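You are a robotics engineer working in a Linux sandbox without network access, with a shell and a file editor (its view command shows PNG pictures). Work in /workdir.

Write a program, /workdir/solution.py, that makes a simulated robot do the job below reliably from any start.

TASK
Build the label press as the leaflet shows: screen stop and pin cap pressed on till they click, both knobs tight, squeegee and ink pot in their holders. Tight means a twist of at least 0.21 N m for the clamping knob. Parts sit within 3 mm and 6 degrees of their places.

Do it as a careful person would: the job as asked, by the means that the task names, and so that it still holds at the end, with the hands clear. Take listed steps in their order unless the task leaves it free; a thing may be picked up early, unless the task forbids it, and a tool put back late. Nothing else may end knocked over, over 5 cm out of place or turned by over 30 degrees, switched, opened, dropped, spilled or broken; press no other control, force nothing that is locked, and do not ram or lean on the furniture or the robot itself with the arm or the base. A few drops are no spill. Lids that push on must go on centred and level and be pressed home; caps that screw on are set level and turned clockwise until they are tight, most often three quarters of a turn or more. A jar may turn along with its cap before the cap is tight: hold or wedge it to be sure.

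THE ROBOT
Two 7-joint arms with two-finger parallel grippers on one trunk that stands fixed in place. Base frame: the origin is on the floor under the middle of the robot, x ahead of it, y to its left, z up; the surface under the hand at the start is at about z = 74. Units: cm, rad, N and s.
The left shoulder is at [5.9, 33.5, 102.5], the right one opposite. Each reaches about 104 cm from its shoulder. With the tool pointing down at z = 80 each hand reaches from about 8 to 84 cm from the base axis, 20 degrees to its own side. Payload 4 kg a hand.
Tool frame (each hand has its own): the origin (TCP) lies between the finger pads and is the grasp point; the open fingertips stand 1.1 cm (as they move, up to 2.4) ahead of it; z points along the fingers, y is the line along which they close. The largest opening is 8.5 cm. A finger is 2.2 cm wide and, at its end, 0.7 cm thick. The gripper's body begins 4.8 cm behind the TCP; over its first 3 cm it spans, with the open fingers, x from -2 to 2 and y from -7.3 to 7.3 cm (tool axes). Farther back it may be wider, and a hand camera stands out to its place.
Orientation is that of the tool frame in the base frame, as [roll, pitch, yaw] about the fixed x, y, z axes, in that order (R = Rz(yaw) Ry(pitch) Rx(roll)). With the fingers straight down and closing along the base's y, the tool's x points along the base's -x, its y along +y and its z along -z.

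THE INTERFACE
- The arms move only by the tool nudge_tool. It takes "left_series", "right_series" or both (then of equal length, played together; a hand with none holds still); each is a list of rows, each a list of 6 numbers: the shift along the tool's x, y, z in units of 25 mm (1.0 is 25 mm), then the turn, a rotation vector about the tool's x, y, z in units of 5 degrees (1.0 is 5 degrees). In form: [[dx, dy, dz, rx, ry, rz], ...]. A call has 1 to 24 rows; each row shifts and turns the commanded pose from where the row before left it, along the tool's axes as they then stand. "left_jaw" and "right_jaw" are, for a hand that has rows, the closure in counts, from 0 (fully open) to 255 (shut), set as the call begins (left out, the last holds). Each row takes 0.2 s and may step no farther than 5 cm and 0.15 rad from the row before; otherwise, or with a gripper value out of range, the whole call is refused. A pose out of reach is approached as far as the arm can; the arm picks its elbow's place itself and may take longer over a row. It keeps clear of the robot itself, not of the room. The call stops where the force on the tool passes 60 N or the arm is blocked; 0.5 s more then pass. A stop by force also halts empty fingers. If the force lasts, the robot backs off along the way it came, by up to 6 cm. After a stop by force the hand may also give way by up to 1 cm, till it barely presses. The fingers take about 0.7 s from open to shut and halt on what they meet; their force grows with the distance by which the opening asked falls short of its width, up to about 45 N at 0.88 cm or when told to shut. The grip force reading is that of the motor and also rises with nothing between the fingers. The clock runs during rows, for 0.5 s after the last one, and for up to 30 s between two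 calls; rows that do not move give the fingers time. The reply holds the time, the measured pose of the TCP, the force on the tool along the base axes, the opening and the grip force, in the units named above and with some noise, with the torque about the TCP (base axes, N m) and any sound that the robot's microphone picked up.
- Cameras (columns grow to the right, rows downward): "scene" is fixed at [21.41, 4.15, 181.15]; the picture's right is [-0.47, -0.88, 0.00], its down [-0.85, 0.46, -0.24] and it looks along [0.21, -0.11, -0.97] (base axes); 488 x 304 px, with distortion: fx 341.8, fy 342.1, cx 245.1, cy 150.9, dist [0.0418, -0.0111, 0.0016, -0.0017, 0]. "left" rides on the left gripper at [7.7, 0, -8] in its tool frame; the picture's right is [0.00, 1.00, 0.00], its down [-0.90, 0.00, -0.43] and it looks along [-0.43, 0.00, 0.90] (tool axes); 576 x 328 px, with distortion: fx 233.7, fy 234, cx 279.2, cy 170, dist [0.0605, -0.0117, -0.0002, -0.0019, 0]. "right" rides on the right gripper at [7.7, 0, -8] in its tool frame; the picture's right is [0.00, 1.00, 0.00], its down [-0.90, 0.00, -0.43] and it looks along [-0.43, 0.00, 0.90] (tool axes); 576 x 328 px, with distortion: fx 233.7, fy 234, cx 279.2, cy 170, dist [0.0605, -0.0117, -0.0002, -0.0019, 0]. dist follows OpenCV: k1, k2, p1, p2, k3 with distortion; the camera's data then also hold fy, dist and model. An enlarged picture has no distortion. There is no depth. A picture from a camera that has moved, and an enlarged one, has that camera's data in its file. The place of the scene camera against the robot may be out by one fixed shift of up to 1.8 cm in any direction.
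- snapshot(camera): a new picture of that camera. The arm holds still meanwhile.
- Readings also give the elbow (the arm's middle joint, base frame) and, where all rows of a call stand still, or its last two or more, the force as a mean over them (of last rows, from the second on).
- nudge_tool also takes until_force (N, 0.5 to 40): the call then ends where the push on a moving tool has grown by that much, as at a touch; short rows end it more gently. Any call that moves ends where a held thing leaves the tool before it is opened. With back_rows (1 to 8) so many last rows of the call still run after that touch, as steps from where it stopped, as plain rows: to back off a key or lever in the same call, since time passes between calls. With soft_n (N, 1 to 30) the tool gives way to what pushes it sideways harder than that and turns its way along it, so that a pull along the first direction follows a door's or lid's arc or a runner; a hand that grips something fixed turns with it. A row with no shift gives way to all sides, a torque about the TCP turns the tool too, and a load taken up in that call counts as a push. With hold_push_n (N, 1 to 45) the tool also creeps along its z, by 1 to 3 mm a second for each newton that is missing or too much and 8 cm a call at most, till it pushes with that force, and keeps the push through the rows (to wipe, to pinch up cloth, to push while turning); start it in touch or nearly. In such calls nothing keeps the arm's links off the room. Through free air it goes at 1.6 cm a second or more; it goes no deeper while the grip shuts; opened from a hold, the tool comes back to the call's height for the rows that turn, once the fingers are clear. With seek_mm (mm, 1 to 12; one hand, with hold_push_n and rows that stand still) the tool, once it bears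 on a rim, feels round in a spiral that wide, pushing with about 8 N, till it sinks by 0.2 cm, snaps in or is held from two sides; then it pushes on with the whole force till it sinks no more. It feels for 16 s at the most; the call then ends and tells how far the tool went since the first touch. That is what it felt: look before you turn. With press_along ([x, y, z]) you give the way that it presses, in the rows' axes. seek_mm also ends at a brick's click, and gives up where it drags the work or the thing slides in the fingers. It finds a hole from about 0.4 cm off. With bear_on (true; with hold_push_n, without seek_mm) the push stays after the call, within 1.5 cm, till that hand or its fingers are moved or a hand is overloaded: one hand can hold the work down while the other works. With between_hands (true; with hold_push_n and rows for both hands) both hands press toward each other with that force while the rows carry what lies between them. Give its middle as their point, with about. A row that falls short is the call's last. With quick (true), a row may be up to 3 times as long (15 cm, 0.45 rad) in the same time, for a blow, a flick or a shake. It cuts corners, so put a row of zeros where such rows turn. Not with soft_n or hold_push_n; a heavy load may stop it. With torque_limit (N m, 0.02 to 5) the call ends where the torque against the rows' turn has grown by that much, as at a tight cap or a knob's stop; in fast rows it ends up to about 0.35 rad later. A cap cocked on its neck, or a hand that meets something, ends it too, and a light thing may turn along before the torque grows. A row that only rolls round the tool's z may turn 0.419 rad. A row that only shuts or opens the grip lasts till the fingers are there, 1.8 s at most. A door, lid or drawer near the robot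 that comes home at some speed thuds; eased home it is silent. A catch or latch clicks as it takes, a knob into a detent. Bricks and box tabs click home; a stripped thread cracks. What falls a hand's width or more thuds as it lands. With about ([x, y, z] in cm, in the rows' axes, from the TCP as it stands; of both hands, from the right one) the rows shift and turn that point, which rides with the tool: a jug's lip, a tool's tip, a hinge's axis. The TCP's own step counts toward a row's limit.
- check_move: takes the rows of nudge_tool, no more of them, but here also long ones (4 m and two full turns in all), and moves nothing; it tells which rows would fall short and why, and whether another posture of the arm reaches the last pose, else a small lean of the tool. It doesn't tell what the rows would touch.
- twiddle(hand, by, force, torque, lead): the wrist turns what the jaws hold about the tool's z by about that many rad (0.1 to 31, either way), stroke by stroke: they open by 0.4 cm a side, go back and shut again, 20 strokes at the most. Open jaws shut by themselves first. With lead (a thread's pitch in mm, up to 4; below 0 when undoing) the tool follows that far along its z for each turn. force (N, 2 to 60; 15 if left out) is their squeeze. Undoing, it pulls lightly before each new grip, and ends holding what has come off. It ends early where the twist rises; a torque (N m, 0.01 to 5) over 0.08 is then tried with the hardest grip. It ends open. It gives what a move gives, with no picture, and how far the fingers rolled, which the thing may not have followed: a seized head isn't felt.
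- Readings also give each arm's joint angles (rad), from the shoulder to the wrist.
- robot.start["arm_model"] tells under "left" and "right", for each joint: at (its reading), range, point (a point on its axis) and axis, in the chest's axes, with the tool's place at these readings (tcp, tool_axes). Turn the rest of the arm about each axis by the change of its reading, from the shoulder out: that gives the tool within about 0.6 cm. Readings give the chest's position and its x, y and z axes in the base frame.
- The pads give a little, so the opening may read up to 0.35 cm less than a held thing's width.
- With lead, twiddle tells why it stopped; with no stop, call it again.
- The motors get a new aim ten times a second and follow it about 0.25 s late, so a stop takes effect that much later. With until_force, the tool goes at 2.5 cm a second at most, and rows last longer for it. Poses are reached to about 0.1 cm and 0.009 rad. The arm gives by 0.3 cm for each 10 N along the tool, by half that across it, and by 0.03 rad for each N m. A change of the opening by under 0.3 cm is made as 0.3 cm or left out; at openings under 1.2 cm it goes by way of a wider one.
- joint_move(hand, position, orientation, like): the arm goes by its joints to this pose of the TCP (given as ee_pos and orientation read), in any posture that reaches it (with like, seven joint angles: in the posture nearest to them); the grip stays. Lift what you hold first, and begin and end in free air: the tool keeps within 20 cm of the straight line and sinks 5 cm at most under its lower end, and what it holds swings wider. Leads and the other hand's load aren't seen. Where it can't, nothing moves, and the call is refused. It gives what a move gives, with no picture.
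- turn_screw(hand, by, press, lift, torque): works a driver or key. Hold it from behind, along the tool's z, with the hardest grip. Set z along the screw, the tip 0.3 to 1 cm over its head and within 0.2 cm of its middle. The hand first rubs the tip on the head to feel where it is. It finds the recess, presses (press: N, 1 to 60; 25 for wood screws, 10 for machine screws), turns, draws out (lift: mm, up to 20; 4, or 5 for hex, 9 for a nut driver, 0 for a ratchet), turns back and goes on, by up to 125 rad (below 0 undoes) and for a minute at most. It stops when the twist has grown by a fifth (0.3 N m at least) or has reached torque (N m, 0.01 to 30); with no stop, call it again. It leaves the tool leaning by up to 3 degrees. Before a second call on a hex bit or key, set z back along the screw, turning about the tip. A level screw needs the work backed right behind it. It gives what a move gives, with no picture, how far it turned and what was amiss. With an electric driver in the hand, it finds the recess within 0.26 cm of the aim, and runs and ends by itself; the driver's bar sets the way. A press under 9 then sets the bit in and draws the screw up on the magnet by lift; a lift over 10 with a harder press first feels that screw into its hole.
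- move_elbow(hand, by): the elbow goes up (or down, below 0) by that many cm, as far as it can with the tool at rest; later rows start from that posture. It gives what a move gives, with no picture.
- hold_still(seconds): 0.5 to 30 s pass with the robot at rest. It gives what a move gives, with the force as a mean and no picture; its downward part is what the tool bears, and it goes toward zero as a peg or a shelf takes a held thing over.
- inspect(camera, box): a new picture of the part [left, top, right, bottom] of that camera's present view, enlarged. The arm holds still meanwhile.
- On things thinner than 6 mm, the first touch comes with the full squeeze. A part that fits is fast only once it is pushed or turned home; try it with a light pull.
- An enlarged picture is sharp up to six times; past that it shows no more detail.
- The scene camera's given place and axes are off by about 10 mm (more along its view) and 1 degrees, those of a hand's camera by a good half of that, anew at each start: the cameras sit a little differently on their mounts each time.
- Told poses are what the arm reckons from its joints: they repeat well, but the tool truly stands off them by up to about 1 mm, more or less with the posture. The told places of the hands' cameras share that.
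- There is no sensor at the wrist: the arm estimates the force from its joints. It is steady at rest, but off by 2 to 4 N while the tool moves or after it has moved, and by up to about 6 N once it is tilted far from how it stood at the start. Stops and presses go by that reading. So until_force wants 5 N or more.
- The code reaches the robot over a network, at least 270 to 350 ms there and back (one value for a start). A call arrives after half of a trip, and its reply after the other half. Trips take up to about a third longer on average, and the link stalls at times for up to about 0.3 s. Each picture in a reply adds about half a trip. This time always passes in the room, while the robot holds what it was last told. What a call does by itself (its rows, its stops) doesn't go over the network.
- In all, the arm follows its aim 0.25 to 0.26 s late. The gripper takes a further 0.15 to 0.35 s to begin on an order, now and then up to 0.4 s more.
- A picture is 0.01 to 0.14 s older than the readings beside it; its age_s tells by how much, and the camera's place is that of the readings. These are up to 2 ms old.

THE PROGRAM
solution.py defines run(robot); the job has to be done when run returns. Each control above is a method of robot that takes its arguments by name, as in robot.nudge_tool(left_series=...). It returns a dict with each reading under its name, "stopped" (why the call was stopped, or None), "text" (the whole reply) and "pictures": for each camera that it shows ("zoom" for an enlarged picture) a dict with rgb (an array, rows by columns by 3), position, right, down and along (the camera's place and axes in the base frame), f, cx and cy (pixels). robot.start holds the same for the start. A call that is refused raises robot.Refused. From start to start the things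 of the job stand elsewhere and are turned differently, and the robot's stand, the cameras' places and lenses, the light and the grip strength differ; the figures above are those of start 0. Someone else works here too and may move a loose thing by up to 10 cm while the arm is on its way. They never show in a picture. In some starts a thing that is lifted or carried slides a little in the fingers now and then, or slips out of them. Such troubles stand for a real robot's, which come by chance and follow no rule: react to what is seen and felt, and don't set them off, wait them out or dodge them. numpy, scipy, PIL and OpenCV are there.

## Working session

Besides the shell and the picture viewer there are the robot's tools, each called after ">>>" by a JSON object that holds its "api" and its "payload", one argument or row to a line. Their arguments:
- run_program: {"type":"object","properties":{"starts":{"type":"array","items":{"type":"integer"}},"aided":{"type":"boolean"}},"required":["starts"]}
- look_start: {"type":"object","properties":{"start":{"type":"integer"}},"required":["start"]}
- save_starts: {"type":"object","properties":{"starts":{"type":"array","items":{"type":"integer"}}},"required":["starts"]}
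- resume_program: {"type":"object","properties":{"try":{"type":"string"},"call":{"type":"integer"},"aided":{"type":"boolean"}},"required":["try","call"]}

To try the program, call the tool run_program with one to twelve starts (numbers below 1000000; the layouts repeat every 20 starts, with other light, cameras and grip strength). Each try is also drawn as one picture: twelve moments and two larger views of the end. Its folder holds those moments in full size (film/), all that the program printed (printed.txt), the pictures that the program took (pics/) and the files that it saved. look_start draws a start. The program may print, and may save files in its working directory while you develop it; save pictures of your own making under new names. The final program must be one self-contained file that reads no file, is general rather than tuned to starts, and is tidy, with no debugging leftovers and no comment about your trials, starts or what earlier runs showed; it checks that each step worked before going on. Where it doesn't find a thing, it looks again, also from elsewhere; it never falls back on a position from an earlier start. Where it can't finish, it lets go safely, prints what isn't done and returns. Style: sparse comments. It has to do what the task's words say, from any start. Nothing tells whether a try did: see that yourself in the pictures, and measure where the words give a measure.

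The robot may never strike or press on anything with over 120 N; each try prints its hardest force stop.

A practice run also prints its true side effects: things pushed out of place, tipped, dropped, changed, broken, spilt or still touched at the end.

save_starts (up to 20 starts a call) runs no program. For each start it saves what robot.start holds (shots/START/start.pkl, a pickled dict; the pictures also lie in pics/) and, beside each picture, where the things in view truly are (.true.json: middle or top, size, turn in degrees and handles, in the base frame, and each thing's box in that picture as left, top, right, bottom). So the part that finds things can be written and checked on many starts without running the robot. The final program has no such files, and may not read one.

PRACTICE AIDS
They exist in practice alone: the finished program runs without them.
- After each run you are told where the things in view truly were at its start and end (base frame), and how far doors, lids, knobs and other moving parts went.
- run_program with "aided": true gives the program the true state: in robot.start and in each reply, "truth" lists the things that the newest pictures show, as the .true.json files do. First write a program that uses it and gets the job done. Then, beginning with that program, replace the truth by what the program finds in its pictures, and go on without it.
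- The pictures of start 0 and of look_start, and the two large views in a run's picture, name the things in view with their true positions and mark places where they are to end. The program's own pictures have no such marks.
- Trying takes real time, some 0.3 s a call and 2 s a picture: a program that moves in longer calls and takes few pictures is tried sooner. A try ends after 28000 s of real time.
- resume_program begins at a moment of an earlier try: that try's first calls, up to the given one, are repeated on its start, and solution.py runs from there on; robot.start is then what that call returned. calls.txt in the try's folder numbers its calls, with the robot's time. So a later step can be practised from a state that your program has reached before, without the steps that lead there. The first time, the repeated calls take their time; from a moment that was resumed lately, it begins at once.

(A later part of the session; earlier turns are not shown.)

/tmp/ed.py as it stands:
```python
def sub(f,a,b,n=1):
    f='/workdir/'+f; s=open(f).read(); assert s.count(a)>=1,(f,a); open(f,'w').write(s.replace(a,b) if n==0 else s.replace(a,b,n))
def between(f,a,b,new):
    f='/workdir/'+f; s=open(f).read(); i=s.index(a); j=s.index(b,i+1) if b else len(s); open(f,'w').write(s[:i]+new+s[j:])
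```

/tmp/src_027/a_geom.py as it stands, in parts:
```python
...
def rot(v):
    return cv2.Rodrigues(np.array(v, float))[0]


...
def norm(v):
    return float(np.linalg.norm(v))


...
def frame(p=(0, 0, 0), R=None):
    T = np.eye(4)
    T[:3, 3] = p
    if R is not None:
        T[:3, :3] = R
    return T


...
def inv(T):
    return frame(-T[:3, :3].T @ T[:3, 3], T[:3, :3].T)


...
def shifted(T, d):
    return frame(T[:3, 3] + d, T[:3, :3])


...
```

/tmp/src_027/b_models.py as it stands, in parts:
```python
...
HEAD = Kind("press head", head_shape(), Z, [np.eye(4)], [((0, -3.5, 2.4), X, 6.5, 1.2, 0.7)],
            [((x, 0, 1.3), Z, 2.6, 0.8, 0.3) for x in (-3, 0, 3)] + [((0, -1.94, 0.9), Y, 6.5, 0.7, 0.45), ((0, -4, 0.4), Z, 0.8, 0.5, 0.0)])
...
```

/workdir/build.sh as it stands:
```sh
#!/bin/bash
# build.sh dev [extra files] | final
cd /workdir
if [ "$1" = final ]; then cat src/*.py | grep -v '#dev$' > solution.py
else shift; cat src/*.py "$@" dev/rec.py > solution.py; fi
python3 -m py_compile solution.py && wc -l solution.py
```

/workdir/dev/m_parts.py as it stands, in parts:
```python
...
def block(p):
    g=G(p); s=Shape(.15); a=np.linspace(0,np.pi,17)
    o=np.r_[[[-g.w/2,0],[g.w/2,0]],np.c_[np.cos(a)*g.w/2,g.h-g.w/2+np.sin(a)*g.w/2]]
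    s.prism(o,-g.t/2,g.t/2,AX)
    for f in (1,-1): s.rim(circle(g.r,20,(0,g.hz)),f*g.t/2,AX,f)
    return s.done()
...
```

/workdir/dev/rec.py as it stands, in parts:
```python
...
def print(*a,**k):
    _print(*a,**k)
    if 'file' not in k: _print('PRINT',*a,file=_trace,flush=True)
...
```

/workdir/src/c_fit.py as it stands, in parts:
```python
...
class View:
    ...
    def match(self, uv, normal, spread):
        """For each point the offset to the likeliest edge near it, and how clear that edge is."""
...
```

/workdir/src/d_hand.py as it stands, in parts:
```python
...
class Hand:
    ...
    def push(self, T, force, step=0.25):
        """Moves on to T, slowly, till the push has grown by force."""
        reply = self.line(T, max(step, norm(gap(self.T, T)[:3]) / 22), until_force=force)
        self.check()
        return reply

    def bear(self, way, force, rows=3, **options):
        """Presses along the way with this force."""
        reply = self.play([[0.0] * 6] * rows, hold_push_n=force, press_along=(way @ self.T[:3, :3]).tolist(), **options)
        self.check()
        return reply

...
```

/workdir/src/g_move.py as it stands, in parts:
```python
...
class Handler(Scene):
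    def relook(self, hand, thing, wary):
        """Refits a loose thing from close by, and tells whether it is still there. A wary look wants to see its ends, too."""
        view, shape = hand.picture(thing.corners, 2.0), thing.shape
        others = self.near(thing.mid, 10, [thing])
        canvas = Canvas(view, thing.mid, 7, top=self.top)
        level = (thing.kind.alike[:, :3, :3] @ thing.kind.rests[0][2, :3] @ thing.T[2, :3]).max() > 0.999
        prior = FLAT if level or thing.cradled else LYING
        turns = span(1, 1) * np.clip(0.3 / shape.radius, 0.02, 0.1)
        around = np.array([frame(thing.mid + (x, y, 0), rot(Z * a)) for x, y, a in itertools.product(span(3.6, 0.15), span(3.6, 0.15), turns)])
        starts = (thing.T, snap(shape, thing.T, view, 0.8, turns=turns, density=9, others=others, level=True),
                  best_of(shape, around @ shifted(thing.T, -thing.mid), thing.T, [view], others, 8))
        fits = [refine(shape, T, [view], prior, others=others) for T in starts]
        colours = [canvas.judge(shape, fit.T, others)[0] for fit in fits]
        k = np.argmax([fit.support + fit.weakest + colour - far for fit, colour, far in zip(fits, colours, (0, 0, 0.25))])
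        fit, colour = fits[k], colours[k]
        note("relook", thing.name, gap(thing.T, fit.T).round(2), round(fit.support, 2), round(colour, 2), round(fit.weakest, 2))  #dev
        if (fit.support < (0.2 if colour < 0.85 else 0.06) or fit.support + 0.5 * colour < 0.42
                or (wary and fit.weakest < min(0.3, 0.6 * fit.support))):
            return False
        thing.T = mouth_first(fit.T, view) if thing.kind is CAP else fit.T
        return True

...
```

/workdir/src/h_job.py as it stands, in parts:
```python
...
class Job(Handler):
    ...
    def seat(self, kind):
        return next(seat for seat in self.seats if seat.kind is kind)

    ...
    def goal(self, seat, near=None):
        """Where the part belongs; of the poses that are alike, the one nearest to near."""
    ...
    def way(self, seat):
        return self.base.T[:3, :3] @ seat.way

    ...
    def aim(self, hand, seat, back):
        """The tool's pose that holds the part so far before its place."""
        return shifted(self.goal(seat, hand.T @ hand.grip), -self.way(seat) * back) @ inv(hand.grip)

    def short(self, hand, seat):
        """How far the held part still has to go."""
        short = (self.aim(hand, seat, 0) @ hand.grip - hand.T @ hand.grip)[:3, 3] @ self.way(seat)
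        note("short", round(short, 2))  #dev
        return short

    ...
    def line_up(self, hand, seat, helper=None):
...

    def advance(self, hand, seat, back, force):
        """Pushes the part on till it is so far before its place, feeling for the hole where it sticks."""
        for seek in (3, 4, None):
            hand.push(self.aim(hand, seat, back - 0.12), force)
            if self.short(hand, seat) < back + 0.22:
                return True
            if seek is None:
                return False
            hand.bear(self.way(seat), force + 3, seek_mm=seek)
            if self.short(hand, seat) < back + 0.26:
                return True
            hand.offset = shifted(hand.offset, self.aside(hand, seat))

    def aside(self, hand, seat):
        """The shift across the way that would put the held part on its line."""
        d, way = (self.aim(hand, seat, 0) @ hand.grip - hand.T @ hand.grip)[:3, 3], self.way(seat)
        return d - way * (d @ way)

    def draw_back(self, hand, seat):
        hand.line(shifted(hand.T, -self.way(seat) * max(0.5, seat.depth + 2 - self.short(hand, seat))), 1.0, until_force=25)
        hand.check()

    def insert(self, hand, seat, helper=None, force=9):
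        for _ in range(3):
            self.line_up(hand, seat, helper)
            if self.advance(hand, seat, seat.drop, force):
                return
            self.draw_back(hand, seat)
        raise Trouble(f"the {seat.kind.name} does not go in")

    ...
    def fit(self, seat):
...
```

```bash
cd /workdir && python3 - <<'E'
import glob,re,numpy as np
for f in sorted(glob.glob('runs/02[5-8]*/trace.txt')):
    L=open(f).read().split('\n'); last=''
    for i,l in enumerate(L):
        m=re.match(r'regard ([a-z ]+?) \(',l)
        if m: last=m[1]
        if 'seek_mm' in l:
            m=re.search(r'first touch: \[([^\]]*)\]',l)
            print(f[5:17],l.split()[1],last[:9],m and m[1],L[i+1][:12],l.split(']')[-1][:40])
E
```

```text
025_start141 288 platen po 0.03, -0.22, -1.65 short -0.17  | stopped in row 3 (right hand): it san
025_start141 539 screen 0.18, -0.36, -2.39 short 0.12  | stopped in row 3 (right hand): it san
025_start143 591 knob -0.19, 0.1, -0.05 short 0.4 
025_start144 203 platen po -0.16, -0.04, -1.58 short -0.09  | stopped in row 3 (right hand): it san
025_start144 356 press hea -0.52, -0.19, -0.71 short 1.07  | stopped in row 3 (right hand): it san
025_start144 358 press hea 0.12, 0.33, -0.14 short 1.01 
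025_start144 371 press hea -0.1, -0.26, -2.69 short -0.0  | stopped in row 3 (right hand): it san
025_start147 204 platen po -0.14, 0.09, 0.04 short -0.1  | stopped in row 3 (left hand): it sank
025_start148 221 platen po -0.02, 0.09, -0.01 short -0.1 
025_start148 357 hinge blo -0.01, -0.11, -1.59 short -0.14  | stopped in row 3 (right hand): it san
025_start148 485 pin cap -0.16, 1.12, 0.03 short -0.53  | stopped in row 3 (right hand): it san
025_start152 322 hinge blo 0.0, 0.13, -1.61 short -0.18  | stopped in row 3 (right hand): it san
025_start152 349 press hea -0.23, 0.08, -0.45 short -0.03  | stopped in row 3 (right hand): it san
026_start200 289 hinge blo -0.11, -0.12, -0.1 short -0.14 
026_start201 377 hinge pin -0.05, -0.15, -0.35 short 12.86 
026_start201 379 hinge pin 0.03, -0.25, 0.14 short 11.89 
026_start201 398 hinge pin 0.04, -1.94, 0.07 short 4.16 
026_start201 595 screen 0.02, -0.34, -2.41 short 0.16  | stopped in row 3 (right hand): it san
026_start201 624 clamp bar 0.17, 0.15, -0.01 short 1.04 
026_start201 626 clamp bar -0.31, 0.03, 0.01 short 1.03 
026_start201 636 clamp bar 0.12, -0.02, -2.19 short 1.06  | stopped in row 3 (right hand): it san
026_start201 638 clamp bar 0.31, 0.11, 0.0 short 1.04 
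026_start201 648 clamp bar -0.09, -0.09, -0.01 short 1.08 
026_start201 650 clamp bar 0.31, -0.11, -0.01 short 1.07 
026_start201 845 ink pot 0.06, 0.05, -0.94 short -0.1  | stopped in row 3 (right hand): it san
026_start201 877 squeegee 0.04, -0.2, -1.17 short -0.16  | stopped in row 3 (left hand): it sank
026_start202 227 platen -0.04, -0.17, 0.03 short -0.04 
026_start202 503 clamp bar -0.06, 0.22, -0.02 short 1.12 
026_start202 505 clamp bar -0.3, -0.45, -0.03 short 1.13 
026_start202 515 clamp bar -0.3, -0.03, -0.04 short 1.17 
026_start202 517 clamp bar 0.1, -0.01, 0.0 short 1.2 
026_start202 524 clamp bar -0.25, 0.25, -0.04 short 1.05 
026_start202 526 clamp bar 0.07, -0.56, 0.02 short 1.07 
026_start202 562 clamp bar 0.07, 0.25, -0.01 short 1.07 
026_start202 564 clamp bar -0.21, -0.25, -0.02 short 1.09 
026_start202 574 clamp bar 0.08, 0.03, -0.01 short 1.18 
026_start202 576 clamp bar -0.03, 0.34, 0.0 short 1.2 
026_start202 583 clamp bar 0.03, 0.11, 0.0 short 1.11 
026_start202 585 clamp bar -0.2, 0.18, -0.01 short 1.13  | stopped in row 3 (left hand): it sank
026_start202 621 clamp bar -0.23, -0.24, -0.04 short 1.06 
026_start202 623 clamp bar 0.18, -0.11, 0.06 short 1.17  | stopped in row 3 (right hand): it san
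026_start202 633 clamp bar 0.05, 0.12, 0.01 short 1.09 
026_start202 635 clamp bar -0.27, 0.09, -0.07 short 1.07 
026_start202 645 clamp bar -0.23, 0.23, -0.07 short 1.02 
026_start202 647 clamp bar -0.04, -0.45, -0.05 short 1.02 
026_start202 708 clamp bar 0.03, 0.16, 0.0 short 1.13 
026_start202 710 clamp bar 0.01, 0.18, 0.0 short 1.11 
026_start202 720 clamp bar -0.06, 0.38, -2.17 short 1.06  | stopped in row 3 (left hand): it sank
026_start202 722 clamp bar -0.26, -0.08, -0.01 short 1.03 
026_start202 732 clamp bar -0.16, 0.31, -0.04 short 1.15 
026_start202 734 clamp bar 0.13, -0.61, 0.01 short 1.17 
026_start202 830 knob -0.24, 0.0, -0.32 short 0.56  | stopped in row 3 (right hand): it san
026_start203 168 screen st -0.09, -0.42, -1.3 short -0.19  | stopped in row 3 (left hand): it sank
026_start203 201 platen po -0.04, -0.09, -1.57 short -0.13  | stopped in row 3 (right hand): it san
026_start203 316 press hea 0.11, 0.23, -0.63 short 0.86  | stopped in row 3 (right hand): it san
026_start203 318 press hea -0.56, -0.31, -0.87 short -0.08  | stopped in row 3 (right hand): it san
026_start203 510 clamp bar 0.0, 0.11, -0.02 short 0.98 
026_start203 512 clamp bar -0.32, -0.35, -0.05 short 0.91 
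026_start203 522 clamp bar -0.25, 0.2, -0.05 short 1.02 
026_start203 524 clamp bar 0.37, -0.37, 0.04 short 1.11  | stopped in row 3 (left hand): it sank
026_start203 531 clamp bar -0.04, 0.19, -0.01 short 1.01 
026_start203 533 clamp bar -0.2, -0.18, -0.08 short 0.96 
026_start204 471 clamp bar 0.23, -0.4, -0.07 short 1.07 
026_start204 473 clamp bar 0.17, 0.55, -0.01 short 1.15 
026_start204 480 clamp bar 0.13, 0.26, -0.02 short 1.14 
026_start204 482 clamp bar -0.21, -0.48, 0.03 short 1.17 
026_start204 492 clamp bar 0.0, -0.25, 0.01 short 1.12 
026_start204 494 clamp bar 0.3, 0.19, -0.12 short 1.01 
026_start204 528 clamp bar 0.06, 0.18, 0.0 short 1.26 
026_start204 530 clamp bar 0.23, 0.32, -0.01 short 1.25 
026_start204 537 clamp bar -0.09, 0.05, -0.09 short 1.07 
026_start204 539 clamp bar -0.13, -0.27, 0.05 short 1.22  | stopped in row 3 (right hand): it san
026_start204 549 clamp bar 0.05, -0.25, -0.01 short 1.19 
026_start204 551 clamp bar 0.3, 0.43, -0.02 short 1.2 
026_start206 311 hinge blo -0.01, 0.11, -1.59 short -0.17  | stopped in row 3 (right hand): it san
026_start207 177 screen st 0.39, -0.09, -1.53 short 0.09  | stopped in row 3 (left hand): it sank
026_start207 208 platen po -0.07, -0.31, -1.67 short -0.46  | stopped in row 3 (left hand): it sank
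026_start207 458 screen 0.07, -0.28, -2.51 short 0.0  | stopped in row 3 (right hand): it san
026_start207 637 ink pot 0.0, 0.02, -0.89 short -0.2  | stopped in row 3 (right hand): it san
026_start208 374 hinge blo -0.11, 0.23, 0.03 short -0.13  | stopped in row 3 (left hand): it sank
026_start208 431 press hea -0.18, -0.1, -0.85 short 1.28  | stopped in row 3 (right hand): it san
026_start208 433 press hea -0.59, -0.15, -0.15 short 1.15 
026_start208 618 clamp bar 0.13, -0.01, -0.03 short 0.99 
026_start208 620 clamp bar -0.21, 0.49, -0.03 short 0.96 
026_start208 630 clamp bar 0.27, -0.26, -0.03 short 1.0 
026_start208 632 clamp bar -0.32, 0.32, -0.02 short 0.98 
026_start208 642 clamp bar 0.0, -0.13, -2.19 short 1.02  | stopped in row 3 (right hand): it san
026_start208 644 clamp bar 0.04, -0.15, -0.01 short 1.01 
026_start208 680 clamp bar 0.1, -0.04, -0.02 short 1.08 
026_start208 682 clamp bar 0.11, 0.27, -0.01 short 1.08 
026_start208 689 clamp bar -0.19, 0.13, -0.04 short 1.31 
026_start208 691 clamp bar 0.4, -0.11, -0.05 short 1.24 
026_start208 704 clamp bar 0.11, 0.4, -2.2 short 1.17  | stopped in row 3 (left hand): it sank
026_start208 706 clamp bar -0.3, 0.08, -0.02 short 1.16  | stopped in row 3 (left hand): it sank
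026_start208 971 squeegee 0.06, -0.18, -1.25 short -0.06  | stopped in row 3 (right hand): it san
026_start209 332 platen po 0.02, -0.11, -1.72 short -0.07  | stopped in row 3 (right hand): it san
026_start209 620 clamp bar 0.07, 0.03, -0.05 short 0.97 
026_start209 622 clamp bar 0.15, 0.3, -0.03 short 0.92 
026_start209 632 clamp bar -0.16, 0.22, 0.01 short 1.01 
026_start209 634 clamp bar 0.29, -0.05, -0.03 short 1.02 
026_start209 644 clamp bar 0.05, 0.06, -0.05 short 1.05 
026_start209 646 clamp bar 0.22, 0.25, -0.02 short 1.07 
026_start209 682 clamp bar -0.01, 0.2, -0.01 short 1.09 
026_start209 684 clamp bar 0.3, -0.02, -0.04 short 1.08 
026_start209 694 clamp bar -0.06, 0.01, -0.02 short 1.06 
026_start209 696 clamp bar 0.11, -0.39, -0.03 short 1.07 
026_start209 703 clamp bar 0.24, -0.15, -0.04 short 1.02 
026_start209 705 clamp bar -0.05, 0.46, 0.0 short 1.06 
026_start209 741 clamp bar -0.03, -0.36, -2.2 short -0.09  | stopped in row 3 (right hand): it san
026_start209 888 ink pot -0.02, 0.1, -0.99 short -0.1  | stopped in row 3 (left hand): it sank
026_start210 401 pin cap -0.13, 0.83, -0.16 short -0.43  | stopped in row 3 (right hand): it san
026_start212 339 hinge blo 0.0, -0.14, -0.05 short -0.26 
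027_start211 470 pin cap -0.05, 0.16, 0.35 short -0.6 
027_start214 315 press hea 0.02, -0.18, -0.29 short -0.2  | stopped in row 3 (right hand): it san
027_start214 662 knob -0.11, -0.2, -0.34 short 0.49  | stopped in row 3 (right hand): it san
027_start214 832 squeegee 0.07, 0.15, -0.1 short -0.06 
027_start216 494 screen 0.0, 0.09, -0.14 short 0.17 
027_start218 728 squeegee -0.16, 0.3, -0.21 short 0.5 
027_start218 730 squeegee 0.01, -0.28, -1.15 short -0.89  | stopped in row 3 (left hand): it sank
027_start219 459 screen 0.0, -0.37, -2.26 short 0.15  | stopped in row 3 (right hand): it san
027_start219 661 ink pot 0.07, 0.29, -1.16 short 0.06  | stopped in row 3 (left hand): it sank
027_start224 425 pin cap 0.07, 0.88, -0.24 short -0.53  | stopped in row 3 (right hand): it san
027_start225 375 press hea -0.43, -0.08, -0.67 short 1.05  | stopped in row 3 (right hand): it san
027_start225 377 press hea -0.72, -0.04, -0.14 short 0.88 
027_start225 390 press hea -0.54, 0.1, -0.75 short 1.24  | stopped in row 3 (right hand): it san
027_start225 392 press hea -0.77, 0.5, -0.19 short 0.99 
027_start225 435 press hea -0.01, -0.28, -0.35 short -0.03  | stopped in row 3 (right hand): it san
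027_start225 643 clamp bar 0.31, -0.06, -2.19 short -0.04  | stopped in row 3 (right hand): it san
027_start225 672 knob 0.2, -0.69, -0.53 short 0.29  | stopped in row 3 (right hand): it san
027_start225 819 ink pot 0.09, 0.25, 0.04 short 0.39 
027_start225 821 ink pot -0.05, -0.05, -0.02 short 0.35 
027_start225 831 ink pot 0.2, 0.16, -0.01 short 0.34  | stopped in row 3 (right hand): it san
027_start225 833 ink pot -0.05, -0.23, 0.03 short 0.34  | stopped in row 3 (right hand): it san
027_start225 843 ink pot 0.22, 0.2, -0.02 short 0.33  | stopped in row 3 (right hand): it san
027_start225 845 ink pot -0.12, -0.23, 0.02 short 0.34  | stopped in row 3 (right hand): it san
027_start225 882 ink pot 0.04, 0.04, -0.93 short -0.06  | stopped in row 3 (right hand): it san
027_start229 200 platen po -0.06, 0.18, -1.68 short -0.13  | stopped in row 3 (left hand): it sank
027_start232 307 hinge blo -0.01, 0.04, -1.6 short -0.11  | stopped in row 3 (right hand): it san
027_start232 364 press hea -0.26, 0.17, -0.83 short 1.22  | stopped in row 3 (right hand): it san
027_start232 366 press hea -0.53, -0.14, -0.61 short 0.53 
027_start232 577 clamp bar -0.02, -0.04, -1.78 short 0.51  | stopped in row 3 (left hand): it sank
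027_start232 609 knob 0.02, -0.3, -0.81 short 0.38  | stopped in row 3 (right hand): it san
027_start232 770 squeegee 0.34, 0.16, -1.16 short -0.2  | stopped in row 3 (left hand): it sank
028_start300 199 platen po -0.09, 0.15, 0.02 short -0.0  | stopped in row 3 (left hand): it sank
028_start300 317 press hea -0.18, 0.14, -0.96 short 1.31  | stopped in row 3 (right hand): it san
028_start300 319 press hea 0.44, 0.27, -0.51 short 0.81  | stopped in row 3 (right hand): it san
028_start301 347 press hea -0.25, -0.04, -0.63 short 1.13  | stopped in row 3 (right hand): it san
028_start301 349 press hea 0.09, -0.14, -0.08 short 1.03 
028_start301 362 press hea -0.33, -0.21, -0.77 short 1.15  | stopped in row 3 (right hand): it san
028_start301 364 press hea -0.64, -0.09, -0.39 short 0.94 
028_start301 377 press hea -0.2, -0.23, -0.69 short 2.21  | stopped in row 3 (right hand): it san
028_start301 379 press hea -0.32, 0.11, -0.76 short 1.78  | stopped in row 3 (right hand): it san
028_start301 450 press hea -0.11, -0.17, -0.33 short 0.06  | stopped in row 3 (left hand): it sank
028_start301 829 squeegee -0.13, 0.22, -0.05 short 0.41 
028_start301 831 squeegee 0.08, -0.4, -1.15 short -0.75  | stopped in row 3 (left hand): it sank
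028_start302 422 press hea -0.05, -0.16, -0.37 short 0.02  | stopped in row 3 (right hand): it san
028_start302 656 knob -0.31, 0.18, -0.32 short 0.51  | stopped in row 3 (right hand): it san
028_start303 206 platen po -0.07, -0.08, 0.04 short -0.22  | stopped in row 3 (right hand): it san
028_start303 235 platen -0.22, -0.19, 0.06 short 0.01  | stopped in row 3 (right hand): it san
028_start303 322 press hea 0.01, -0.23, -0.31 short -0.02  | stopped in row 3 (right hand): it san
028_start303 434 pin cap 0.1, -0.87, -0.03 short -0.58  | stopped in row 3 (left hand): it sank
028_start303 523 clamp bar -0.37, 0.08, 0.0 short -0.06  | stopped in row 3 (left hand): it sank
028_start303 555 knob -0.16, 0.16, -0.35 short 0.44  | stopped in row 3 (right hand): it san
028_start303 611 knob -0.13, 0.18, -0.49 short 0.32  | stopped in row 3 (right hand): it san
028_start305 283 hinge blo -0.06, -0.09, -0.04 short -0.21 
028_start306 338 press hea -0.46, -0.06, -0.7 short 0.94  | stopped in row 3 (right hand): it san
028_start306 340 press hea 0.3, -0.3, -0.05 short 0.91 
028_start306 451 pin cap -0.19, 0.87, -0.2 short -0.46  | stopped in row 3 (right hand): it san
028_start307 419 pin cap 0.12, 0.82, 0.0 short -0.49  | stopped in row 3 (right hand): it san
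028_start307 529 knob -0.01, -0.08, -0.01 short 0.35 
028_start308 210 platen po -0.1, 0.24, -1.67 short -0.15  | stopped in row 3 (left hand): it sank
028_start308 271 hinge blo 0.07, 0.2, -1.8 short -0.01  | stopped in row 3 (right hand): it san
028_start313 599 clamp bar -0.08, -0.06, -0.98 short 0.48 
028_start313 629 knob 0.25, 0.37, -0.43 short 0.46  | stopped in row 3 (right hand): it san
028_start313 795 squeegee -0.01, -0.15, -1.17 short -0.66  | stopped in row 3 (left hand): it sank
028_start314 166 screen st -0.23, -0.43, -1.54 short 0.11  | stopped in row 3 (left hand): it sank
028_start314 288 hinge blo -0.12, 0.24, 0.03 short -0.1  | stopped in row 3 (left hand): it sank
028_start314 570 knob -0.04, -0.19, -0.27 short 0.48  | stopped in row 3 (right hand): it san
028_start314 623 knob -0.14, -0.18, -0.41 short 0.36  | stopped in row 3 (right hand): it san
028_start314 768 squeegee 0.28, 0.13, -1.14 short -0.22  | stopped in row 3 (left hand): it sank
028_start316 353 hinge pin 0.25, -0.26, -0.03 short 12.71 
028_start316 355 hinge pin 0.28, -7.9, 0.77 short 4.54 
028_start316 562 pin cap 0.01, 1.11, 0.01 short -0.53  | stopped in row 3 (right hand): it san
028_start316 618 screen -0.12, -0.07, -0.12 short 0.23  | stopped in row 3 (right hand): it san
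```

```bash
cd /workdir && grep -n -A22 'def head' src/b_models.py; grep -n -A12 'def block' src/b_models.py;  grep -n -A22 'def base' src/b_models.py | head -40; grep -n 'HEAD = ' -A2 src/b_models.py; awk '/# 33[0-9] /{f=1} f{print} /# 365 /{exit}' runs/028_start301/trace.txt | grep -v -e ' insp ' -e ' snap ' | cut -c1-170 | head -40
```

```text
51:def head_shape():
52-    s = Shape(0.2).prism(oblong(8.94, 5.18, 0, (0, -2.59)), 0, 0.8, foot=0.3, paint="metal")
53-    s.prism(circle(1.3, 32, (0, 1.3)), -4.47, 4.47, ALONG_X, paint="metal")
54-    for side in (1, -1):
55-        s.rim(circle(0.4, 24, (0, 1.3)), side * 4.47, ALONG_X, side)
56-        s.prism(circle(0.26, 12, (3 * side, -3.5)), 0.8, 3.33, foot=0, top=-2, side=3, paint="metal")
57-    return s.done()
58-
59-
60-def pin_shape():
61-    s = Shape(0.15).prism(circle(0.39, 24), 0, 13.3, ALONG_X, foot=0, top=0, paint="metal")
62-    s.prism(circle(0.39, 24), 13.3, 13.68, ALONG_X, foot=0, top=-1, side=0.5, paint="metal", taper=circle(0.3, 24))
63-    return s.prism(circle(1.14, 24), -1.9, 0, ALONG_X, side=2, paint="red").done()
64-
65-
66-def cap_shape():
67-    s = Shape(0.12).prism(circle(1.15, 6), 0.04, 2.16, ALONG_X, paint="red")
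68-    s.rim(circle(0.42, 6), 0.12, ALONG_X, -1)
69-    return s.rim(circle(1.16, 6), 1.25, ALONG_X, weight=0.0).done()
70-
71-
72-def screen_shape():
73-    s = Shape(0.3).prism(oblong(11.96, 16.54, 1.62, (0, -1.7)), 0, 1.4, foot=0.3, solid=False)
43:def block_shape():
44-    arch = circle(1.6, 32, (0, 5.8))[:17]
45-    s = Shape(0.15).prism(np.r_[[[-1.6, 0], [1.6, 0]], arch], -0.8, 0.8, ALONG_X, paint="orange")
46-    for face in (1, -1):
47-        s.rim(circle(0.46, 20, (0, 5.8)), face * 0.8, ALONG_X, face)
48-    return s.done()
49-
50-
51-def head_shape():
52-    s = Shape(0.2).prism(oblong(8.94, 5.18, 0, (0, -2.59)), 0, 0.8, foot=0.3, paint="metal")
53-    s.prism(circle(1.3, 32, (0, 1.3)), -4.47, 4.47, ALONG_X, paint="metal")
54-    for side in (1, -1):
55-        s.rim(circle(0.4, 24, (0, 1.3)), side * 4.47, ALONG_X, side)
11:def base_shape():
12-    s = Shape(0.3).prism(oblong(22.96, 26.56, 1.2), 0, 0.75, foot=0, side=0, paint="teal")
13-    sockets = [(oblong(3.82, 3.82, 0.45, (0, -3.2)), oblong(3.08, 3.08, 0, (0, -3.2)), 2.55),
14-               (oblong(2.46, 6.68, 0.35, (-9.3, -5)), oblong(1.88, 6.12, 0, (-9.3, -5)), 3.75),
15-               (circle(1.01, 24, (0, -10.7)), circle(0.62, 24, (0, -10.7)), 2.36),
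16-               (circle(2.28, 32, (8.9, -5)), circle(1.99, 32, (8.9, -5)), 1.94)]
17-    sockets += [(oblong(2.25, 3.84, 0.35, (x, HINGE_Y)), oblong(1.68, 3.28, 0, (x, HINGE_Y)), 2.55) for x in (-5.35, 5.35)]
18-    for outer, inner, z in sockets:
19-        s.prism(outer, 0.75, z - 0.12, foot=0.3, top=0, side=0.5, paint="teal")
20-        s.rim(outer, z - 0.04, weight=0.5).rim(inner, z - 0.12)
21-    s.prism(oblong(5.96, 7.38, 0, (0, 8.59)), 0.75, 5.26, foot=0.3, paint="teal")
22-    s.prism(oblong(5.96, 0.38, 0, (0, 12.09)), 5.26, 6.62, foot=0.3, paint="teal")
23-    return s.prism(oblong(5.96, 0.28, 0, (0, 5.04)), 5.26, 5.6, foot=0, top=0.5, paint="teal").done()
24-
25-
26-def stop_shape():
27-    s = Shape(0.12).prism(circle(0.6, 24), 0.06, 1.6, top=0, foot=-1, side=0.6, paint="steel")
28-    s.prism(circle(0.95, 24), 1.6, 4.72, side=0.5, paint="steel")
29-    return s.prism(circle(0.95, 24), 4.72, 5.27, foot=0, top=-1.5, side=4, paint="black").done()
30-
31-
32-def post_shape():
33-    s = Shape(0.15).prism(oblong(2.99, 2.99), 0.03, 3.97, top=0, foot=0.5, side=0.6, paint="steel")
180:HEAD = Kind("press head", head_shape(), Z, [np.eye(4)], [((0, -3.5, 2.4), X, 6.5, 1.2, 0.7)],
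181-            [((x, 0, 1.3), Z, 2.6, 0.8, 0.3) for x in (-3, 0, 3)] + [((0, -1.94, 0.9), Y, 6.5, 0.7, 0.45), ((0, -4, 0.4), Z, 0.8, 0.5, 0.0)])
182-PIN = Kind("hinge pin", pin_shape(), unit([-0.056, 0, 1]), turns(X, 24), [((-1.35, 0, 0), Y, 2.2, 1.0, 0.25)],
relook press head [-0.07 0.12 0. 0. -0. 0. ] 0.63 0.82
 # 331 547.5 nudge r3 [49.8, -41.54, 81.3] F[0.2, 0.9, 1.0] w8.53 {'right_jaw': 0} 
 # 332 550.1 nudge r1 [49.76, -41.55, 76.98] F[0.4, 0.3, 1.2] w8.53 {'until_force': 9} 
 # 333 552.1 nudge r1 [49.77, -41.53, 76.98] F[-0.1, 0.8, 1.4] w6.55 {'right_jaw': 255} 
 # 334 553.5 nudge r3 [49.8, -41.55, 79.01] F[-1.3, -0.4, -3.6] w6.55 
 # 335 555.0 nudge r3 [49.75, -41.57, 84.06] F[0.0, 1.7, -4.0] w6.55 
regard press head (([-0.02, -0. , -0.02, 0.01, -0.01, -0. ]), 0.37, 0.58) (([ 0.01, 0.07, -0.19, 0. , -0.02, -0. ]), 0.38, 0.58)
 # 338 558.2 nudge r6 [44.32, -19.71, 87.11] F[0.1, -1.3, -2.4] w6.55 
register [ 0.015 -0.013 0.046 0.002 0.001 0.002] 0.66 496
regard press head (([-0. , 0.02, -0.04, -0. , 0.01, -0. ]), 0.56, 0.8) (([ 0. , 0.02, -0.04, -0. , 0.02, -0. ]), 0.57, 0.81)
line up [ 0.028 -0.058 -1.329 0.004 0.015 -0.003]
 # 342 561.3 nudge r2 [44.37, -19.72, 85.75] F[0.3, 0.7, -0.9] w6.55 
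register [ 0.004 -0.023 0.006 0.001 0. -0. ] 0.61 513
regard press head (([ 0. , -0. , -0.01, -0. , 0. , -0. ]), 0.55, 0.79) (([ 0.01, -0. , -0.01, -0. , 0. , -0. ]), 0.55, 0.78)
line up [-0.022 -0.032 0.064 0.003 0.004 0.002]
 # 345 563.9 nudge r1 [44.39, -19.77, 85.77] F[0.3, 0.4, -1.0] w6.55 
 # 346 566.9 nudge r15 [44.3, -19.76, 83.76] F[-0.4, 0.2, -2.5] w6.55 {'until_force': 9} stopped in row 11 (right hand): TOUCH
short 1.53
 # 347 573.4 nudge r3 [44.17, -19.77, 83.12] F[0.4, 0.2, -2.4] w6.55 {'hold_push_n': 12, 'press_along': [0.0, -0.01, 1.0], 'seek_mm': 3} the right tool went since the fir
short 1.13
 # 348 574.8 nudge r5 [44.16, -19.75, 83.16] F[0.6, 0.8, -1.7] w6.55 {'until_force': 9} stopped in row 3 (right hand): TOUCH
short 1.16
 # 349 592.3 nudge r3 [44.25, -19.87, 83.02] F[-2.6, 4.4, 5.3] w6.55 {'hold_push_n': 12, 'press_along': [-0.06, -0.09, 0.99], 'seek_mm': 4} the right tool went since the 
short 1.03
 # 350 593.8 nudge r5 [44.16, -20.01, 83.04] F[-1.6, 1.9, 0.9] w6.55 {'until_force': 9} stopped in row 3 (right hand): TOUCH
short 0.98
short 0.98
 # 351 596.2 nudge r4 [44.35, -19.99, 86.92] F[-0.2, 0.7, -4.4] w6.55 {'until_force': 25} 
register [-0.058 0.698 -0.017 -0. 0. 0. ] 0.56 501
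regard press head (([ 0. , 0. , 0.02, -0. , 0. , -0. ]), 0.17, 0.3) (([-0.47, -0.01, 0.62, 0.01, 0.31, -0. ]), 0.2, 0.35)
line up [ 0.036 0.498 -1.676 0.06 0.347 0.048]
 # 354 599.1 nudge r3 [45.32, -19.79, 86.27] F[-0.7, -0.2, -0.5] w6.55 
register [ 0.052 0.018 -0.01 0.001 -0. -0.002] 0.57 424
regard press head (([ 0.01, 0.01, 0.05, -0. , 0.02, -0. ]), 0.25, 0.41) (([-0.25, -0.02, -0.04, 0. , -0.17, 0.01]), 0.36, 0.46)
line up [ 0.677 -0.04 0.236 -0.007 -0.165 0.006]
 # 357 601.8 nudge r2 [45.41, -19.77, 86.12] F[0.4, -0.5, -1.9] w6.55 
register [-0.037 0.008 0.019 0. -0. -0.001] 0.53 498
regard press head (([ 0.02, -0. , -0.01, -0. , -0. , 0.01]), 0.37, 0.55) (([0. , 0.01, 0.33, 0. , 0.16, 0.01]), 0.4, 0.56)
line up [-0.007 -0.063 0.092 0.006 -0.003 0.005]
 # 360 604.3 nudge r1 [45.39, -19.89, 86.16] F[0.5, 0.8, -1.7] w6.55 
```

```bash
cd /workdir && cp -r src /tmp/src_028 && python3 - <<'E'
exec(open('/tmp/ed.py').read())
f='src/h_job.py'
between(f,'    def advance(self, hand, seat, back, force):','    def aside(self','''    def advance(self, hand, seat, back, force):
        """Pushes the part on till it is so far before its place, feeling for the hole where it sticks."""
        offset, strayed = hand.offset, np.zeros(3)
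        for seek in (3, 4, None):
            hand.push(self.aim(hand, seat, back - 0.12), force)
            if self.short(hand, seat) < back + 0.22:
                return True
            if seek is None:
                break
            hand.bear(self.way(seat), force + 3, seek_mm=seek)
            strayed += self.aside(hand, seat)
            if norm(strayed) > 0.9:
                break
            if self.short(hand, seat) < back + 0.26:
                return True
            hand.offset = shifted(offset, strayed)
        hand.offset = offset
        return False

''')
sub(f,'''            self.line_up(hand, seat, helper)
            if self.advance(''','''            self.line_up(hand, seat, helper)
            if seat.kind is HEAD:
                self.sidle(hand, seat)
            if self.advance(''')
sub(f,'''    def draw_back(self, hand, seat):''','''    def sidle(self, hand, seat):
        """The head is a close fit between its blocks, so one end dips in first and leans on its block."""
        for x, z, roll in ((-0.3, 0.6, 0.11), (-0.3, -0.1, 0.11), (0.2, -0.1, 0.11), (0.2, -1.0, 0), (0, -1.2, 0)):
            if hand.push(self.goal(seat) @ frame((x, 0, seat.depth + z), rot(Y * roll)) @ inv(hand.grip), 9)["stopped"]:
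                break

    def draw_back(self, hand, seat):''')
f='src/g_move.py'
sub(f,'min(0.3, 0.6 * fit.support)','min(0.3, 0.5 * fit.support)')
E
diff /tmp/src_028/h_job.py src/h_job.py | head -70; grep -n 'def between' -A8 /tmp/ed.py; sed -n '322,385p' src/d_hand.py; sed -n 1,70p src/f_scene.py
```

```text
158a159
>         offset, strayed = hand.offset, np.zeros(3)
164c165
<                 return False
---
>                 break
165a167,169
>             strayed += self.aside(hand, seat)
>             if norm(strayed) > 0.9:
>                 break
168c172,174
<             hand.offset = shifted(hand.offset, self.aside(hand, seat))
---
>             hand.offset = shifted(offset, strayed)
>         hand.offset = offset
>         return False
174a181,186
>     def sidle(self, hand, seat):
>         """The head is a close fit between its blocks, so one end dips in first and leans on its block."""
>         for x, z, roll in ((-0.3, 0.6, 0.11), (-0.3, -0.1, 0.11), (0.2, -0.1, 0.11), (0.2, -1.0, 0), (0, -1.2, 0)):
>             if hand.push(self.goal(seat) @ frame((x, 0, seat.depth + z), rot(Y * roll)) @ inv(hand.grip), 9)["stopped"]:
>                 break
> 
181a194,195
>             if seat.kind is HEAD:
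>                 self.sidle(hand, seat)
3:def between(f,a,b,new):
4-    f='/workdir/'+f; s=open(f).read(); i=s.index(a); j=s.index(b,i+1) if b else len(s); open(f,'w').write(s[:i]+new+s[j:])
        """Carries the tool to T, in a posture from which the poses in then can be reached."""
        onward = [P for A, B in zip([T, *then], then) for P in swing(A, B)]
        if alone:
            self.job.make_way(self)
        self.parked, self.offset = False, frame(self.usual)
        # High up the shoulder is near its dead point, and straight moves wind the arm up.
        high = not self.held and self.T[2, 3] > ALOFT - 1
        if high or not self.glide(T, jaw, onward) or (self.wound > 1.8 and not self.held):
            self.reposture(T)
            if not self.glide(T, jaw, onward):
                raise Trouble(f"the {self.name} arm can't get there")
        if alone and 0.7 < self.wound < 1.5:
            self.lift_elbow(0.7)
        if not self.at(T) or (onward and not self.can_follow(onward)):
            raise Trouble(f"the {self.name} arm can't get there")

    @property
    def wound(self):
        return abs(self.reading("joint angles")[2])

    def lift_elbow(self, share):
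        rise = share * (self.arm.elbow_top(self.T) - self.reading("elbow")[2])
        if rise > 0.5:
            self.check(self.job.call("move_elbow", hand=self.name, by=rise))

    def glide(self, T, jaw, onward):
        for route in itertools.islice(self.routes(T, max(self.opening, jaw or 0)), 4):
            if self.can_follow(route + onward):
                self.check(self.play(rows_through([self.T, *route]), jaw))
                if not self.at(T):
                    self.check(self.line(T))
                return True
        return False

    def reposture(self, T):
        """Goes by the joints, elbow up, to somewhere over T."""
        inward = np.r_[self.arm.shoulder[:2] - T[:2, 3], 0]
        aloft = [shifted(T, Z * max(0, ALOFT - T[2, 3]) * k + inward * pull) for k, pull in ((1, 0), (1, 0.12), (0.6, 0), (1, 0.25), (1, -0.3))]
        choices = [(P, q) for P, cost, q in zip(aloft, *self.arm.ease(aloft))
                   if cost < np.inf and self.job.clearance(self.skin(P, OPEN), 4, [self.held]) >= 4][:2]
        out = self.T[:3, 3] - self.arm.shoulder
        hub = frame([*(self.arm.shoulder[:2] + unit(out[:2]) * 36), ALOFT + 6], self.T[:3, :3])
        for start in (shifted(self.T, Z * max(0, ALOFT - self.T[2, 3])), hub):
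            if choices and not self.at(start, 1.5):
                self.check(self.line(start))
            for P, q in choices:
                try:
                    self.check(self.job.call("joint_move", hand=self.name, position=P[:3, 3].tolist(), like=q.tolist(),
                                             orientation=Rotation.from_matrix(P[:3, :3]).as_euler("xyz").tolist()))
                except self.robot.Refused:
                    continue
                return self.reckon([])

    def check(self, reply=None):
        if self.held and self.opening < self.width - 0.45:
            raise Dropped(f"the {self.held.name} slipped out of the fingers")
        if reply and reply["stopped"]:
            raise Trouble(f"the {self.name} arm was stopped: {reply['stopped']}")
        return reply

    def looking(self, point, distance, azimuth, tilt, roll=0.0):
        """The tool's pose for a view of the point, tilted from straight down toward the azimuth."""
        R = rot(Z * azimuth) @ rot(-Y * tilt) @ np.c_[-Y, -X, -Z] @ rot(Z * roll)
        return frame(point - R[:, 2] * distance, R) @ inv(self.mount)


# ---------------------------------------------------------------- knowing the table

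SPOTS = {"right": [(54, -20), (54, -55), (30, -58), (30, -20)], "left": [(54, 15), (30, 18)]}
MORE_SPOTS = {"right": [(42, -38), (68, -40), (45, -76), (22, -40), (66, -14)], "left": [(42, 0), (68, 8), (44, 36), (22, 2), (22, 36)]}


class Scene:
    """The robot, and what it knows of the things on the table."""

    def __init__(self, robot):
        self.robot, self.state = robot, dict(robot.start)
        self.hands = self.left, self.right = Hand(self, "left"), Hand(self, "right")
        self.things, self.hints, self.upset, self.bans = [], [], {}, {}
        self.base = self.top = self.cells = None
        self.level, self.snaps, self.surveyed = TABLE, 0, False

    def call(self, name, **arguments):
        reply = getattr(self.robot, name)(**arguments)
        self.state.update(reply)
        self.snaps += ("snap" in str(reply.get("heard"))) - ("pop" in str(reply.get("heard")))
        return reply

    def other(self, hand):
        return self.left if hand is self.right else self.right

    def clearance(self, P, limit, skip=()):
        limit = min(limit, P[:, 2].min() - self.level)
        low, high = P.min(0), P.max(0)
        for shape, T in self.bodies(skip):
            mid = apply(T, shape.mid)
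            if norm(mid - np.clip(mid, low, high)) < shape.radius + limit:
                limit = shape.distance(apply(inv(T), P), limit)
        return limit

    def bodies(self, skip=()):
        """Every known shape with its pose."""
        lying = [(thing.shape, thing.T) for thing in self.things if thing not in skip]
        return lying + [(hand.held.shape, hand.T @ hand.grip) for hand in self.hands if hand.held and hand.held not in skip]

    def near(self, point, reach, skip=()):
        return [(shape, T) for shape, T in self.bodies(skip) if norm(apply(T, shape.mid) - point) < reach + shape.radius]

    def free_spots(self, thing, most=9):
        size = thing.shape.radius
        room = cv2.distanceTransform(np.uint8(beyond(self.top, GRID) < -1), cv2.DIST_L2, 3)
        for other in self.things:
            if other is not thing:
                room = np.minimum(room, beyond(ConvexHull(other.corners[:, :2]).equations, GRID))
        reach = [abs(np.linalg.norm(GRID[..., :2] - hand.arm.shoulder[:2], axis=2) - 50) for hand in self.hands]
        merit = np.where(room > size + 2, np.minimum(room - size, 7) - 0.15 * np.maximum(*reach) - np.clip(np.minimum(*reach) - 12, 0, None), -99)
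        spots = []
        while len(spots) < most and merit.max() > -15:
            spots.append(GRID[np.unravel_index(merit.argmax(), merit.shape)][:2])
            merit[np.linalg.norm(GRID[..., :2] - spots[-1], axis=2) < 11] = -99
        return spots

    def make_way(self, hand):
        self.park(self.other(hand))

    def park(self, hand):
        if not hand.parked:
            hand.travel(frame([34, hand.side * 60, 106], rot(Z * rad(180 + hand.side * 40)) @ DOWN), alone=False)
            if hand.reading("elbow")[0] > 18:
                hand.lift_elbow(0.95)  # out of the other arm's way
            hand.parked = True

    def view_from(self, hand, poses, costs, alone=True, jaw=OPEN, margin=2.0, ahead=None):
        """Goes to the easiest of these poses that works, and from which the tool can move by ahead."""
```

```bash
cd /workdir && ./build.sh dev && cp -r src /tmp/src_029
```

```text
2771 solution.py
```

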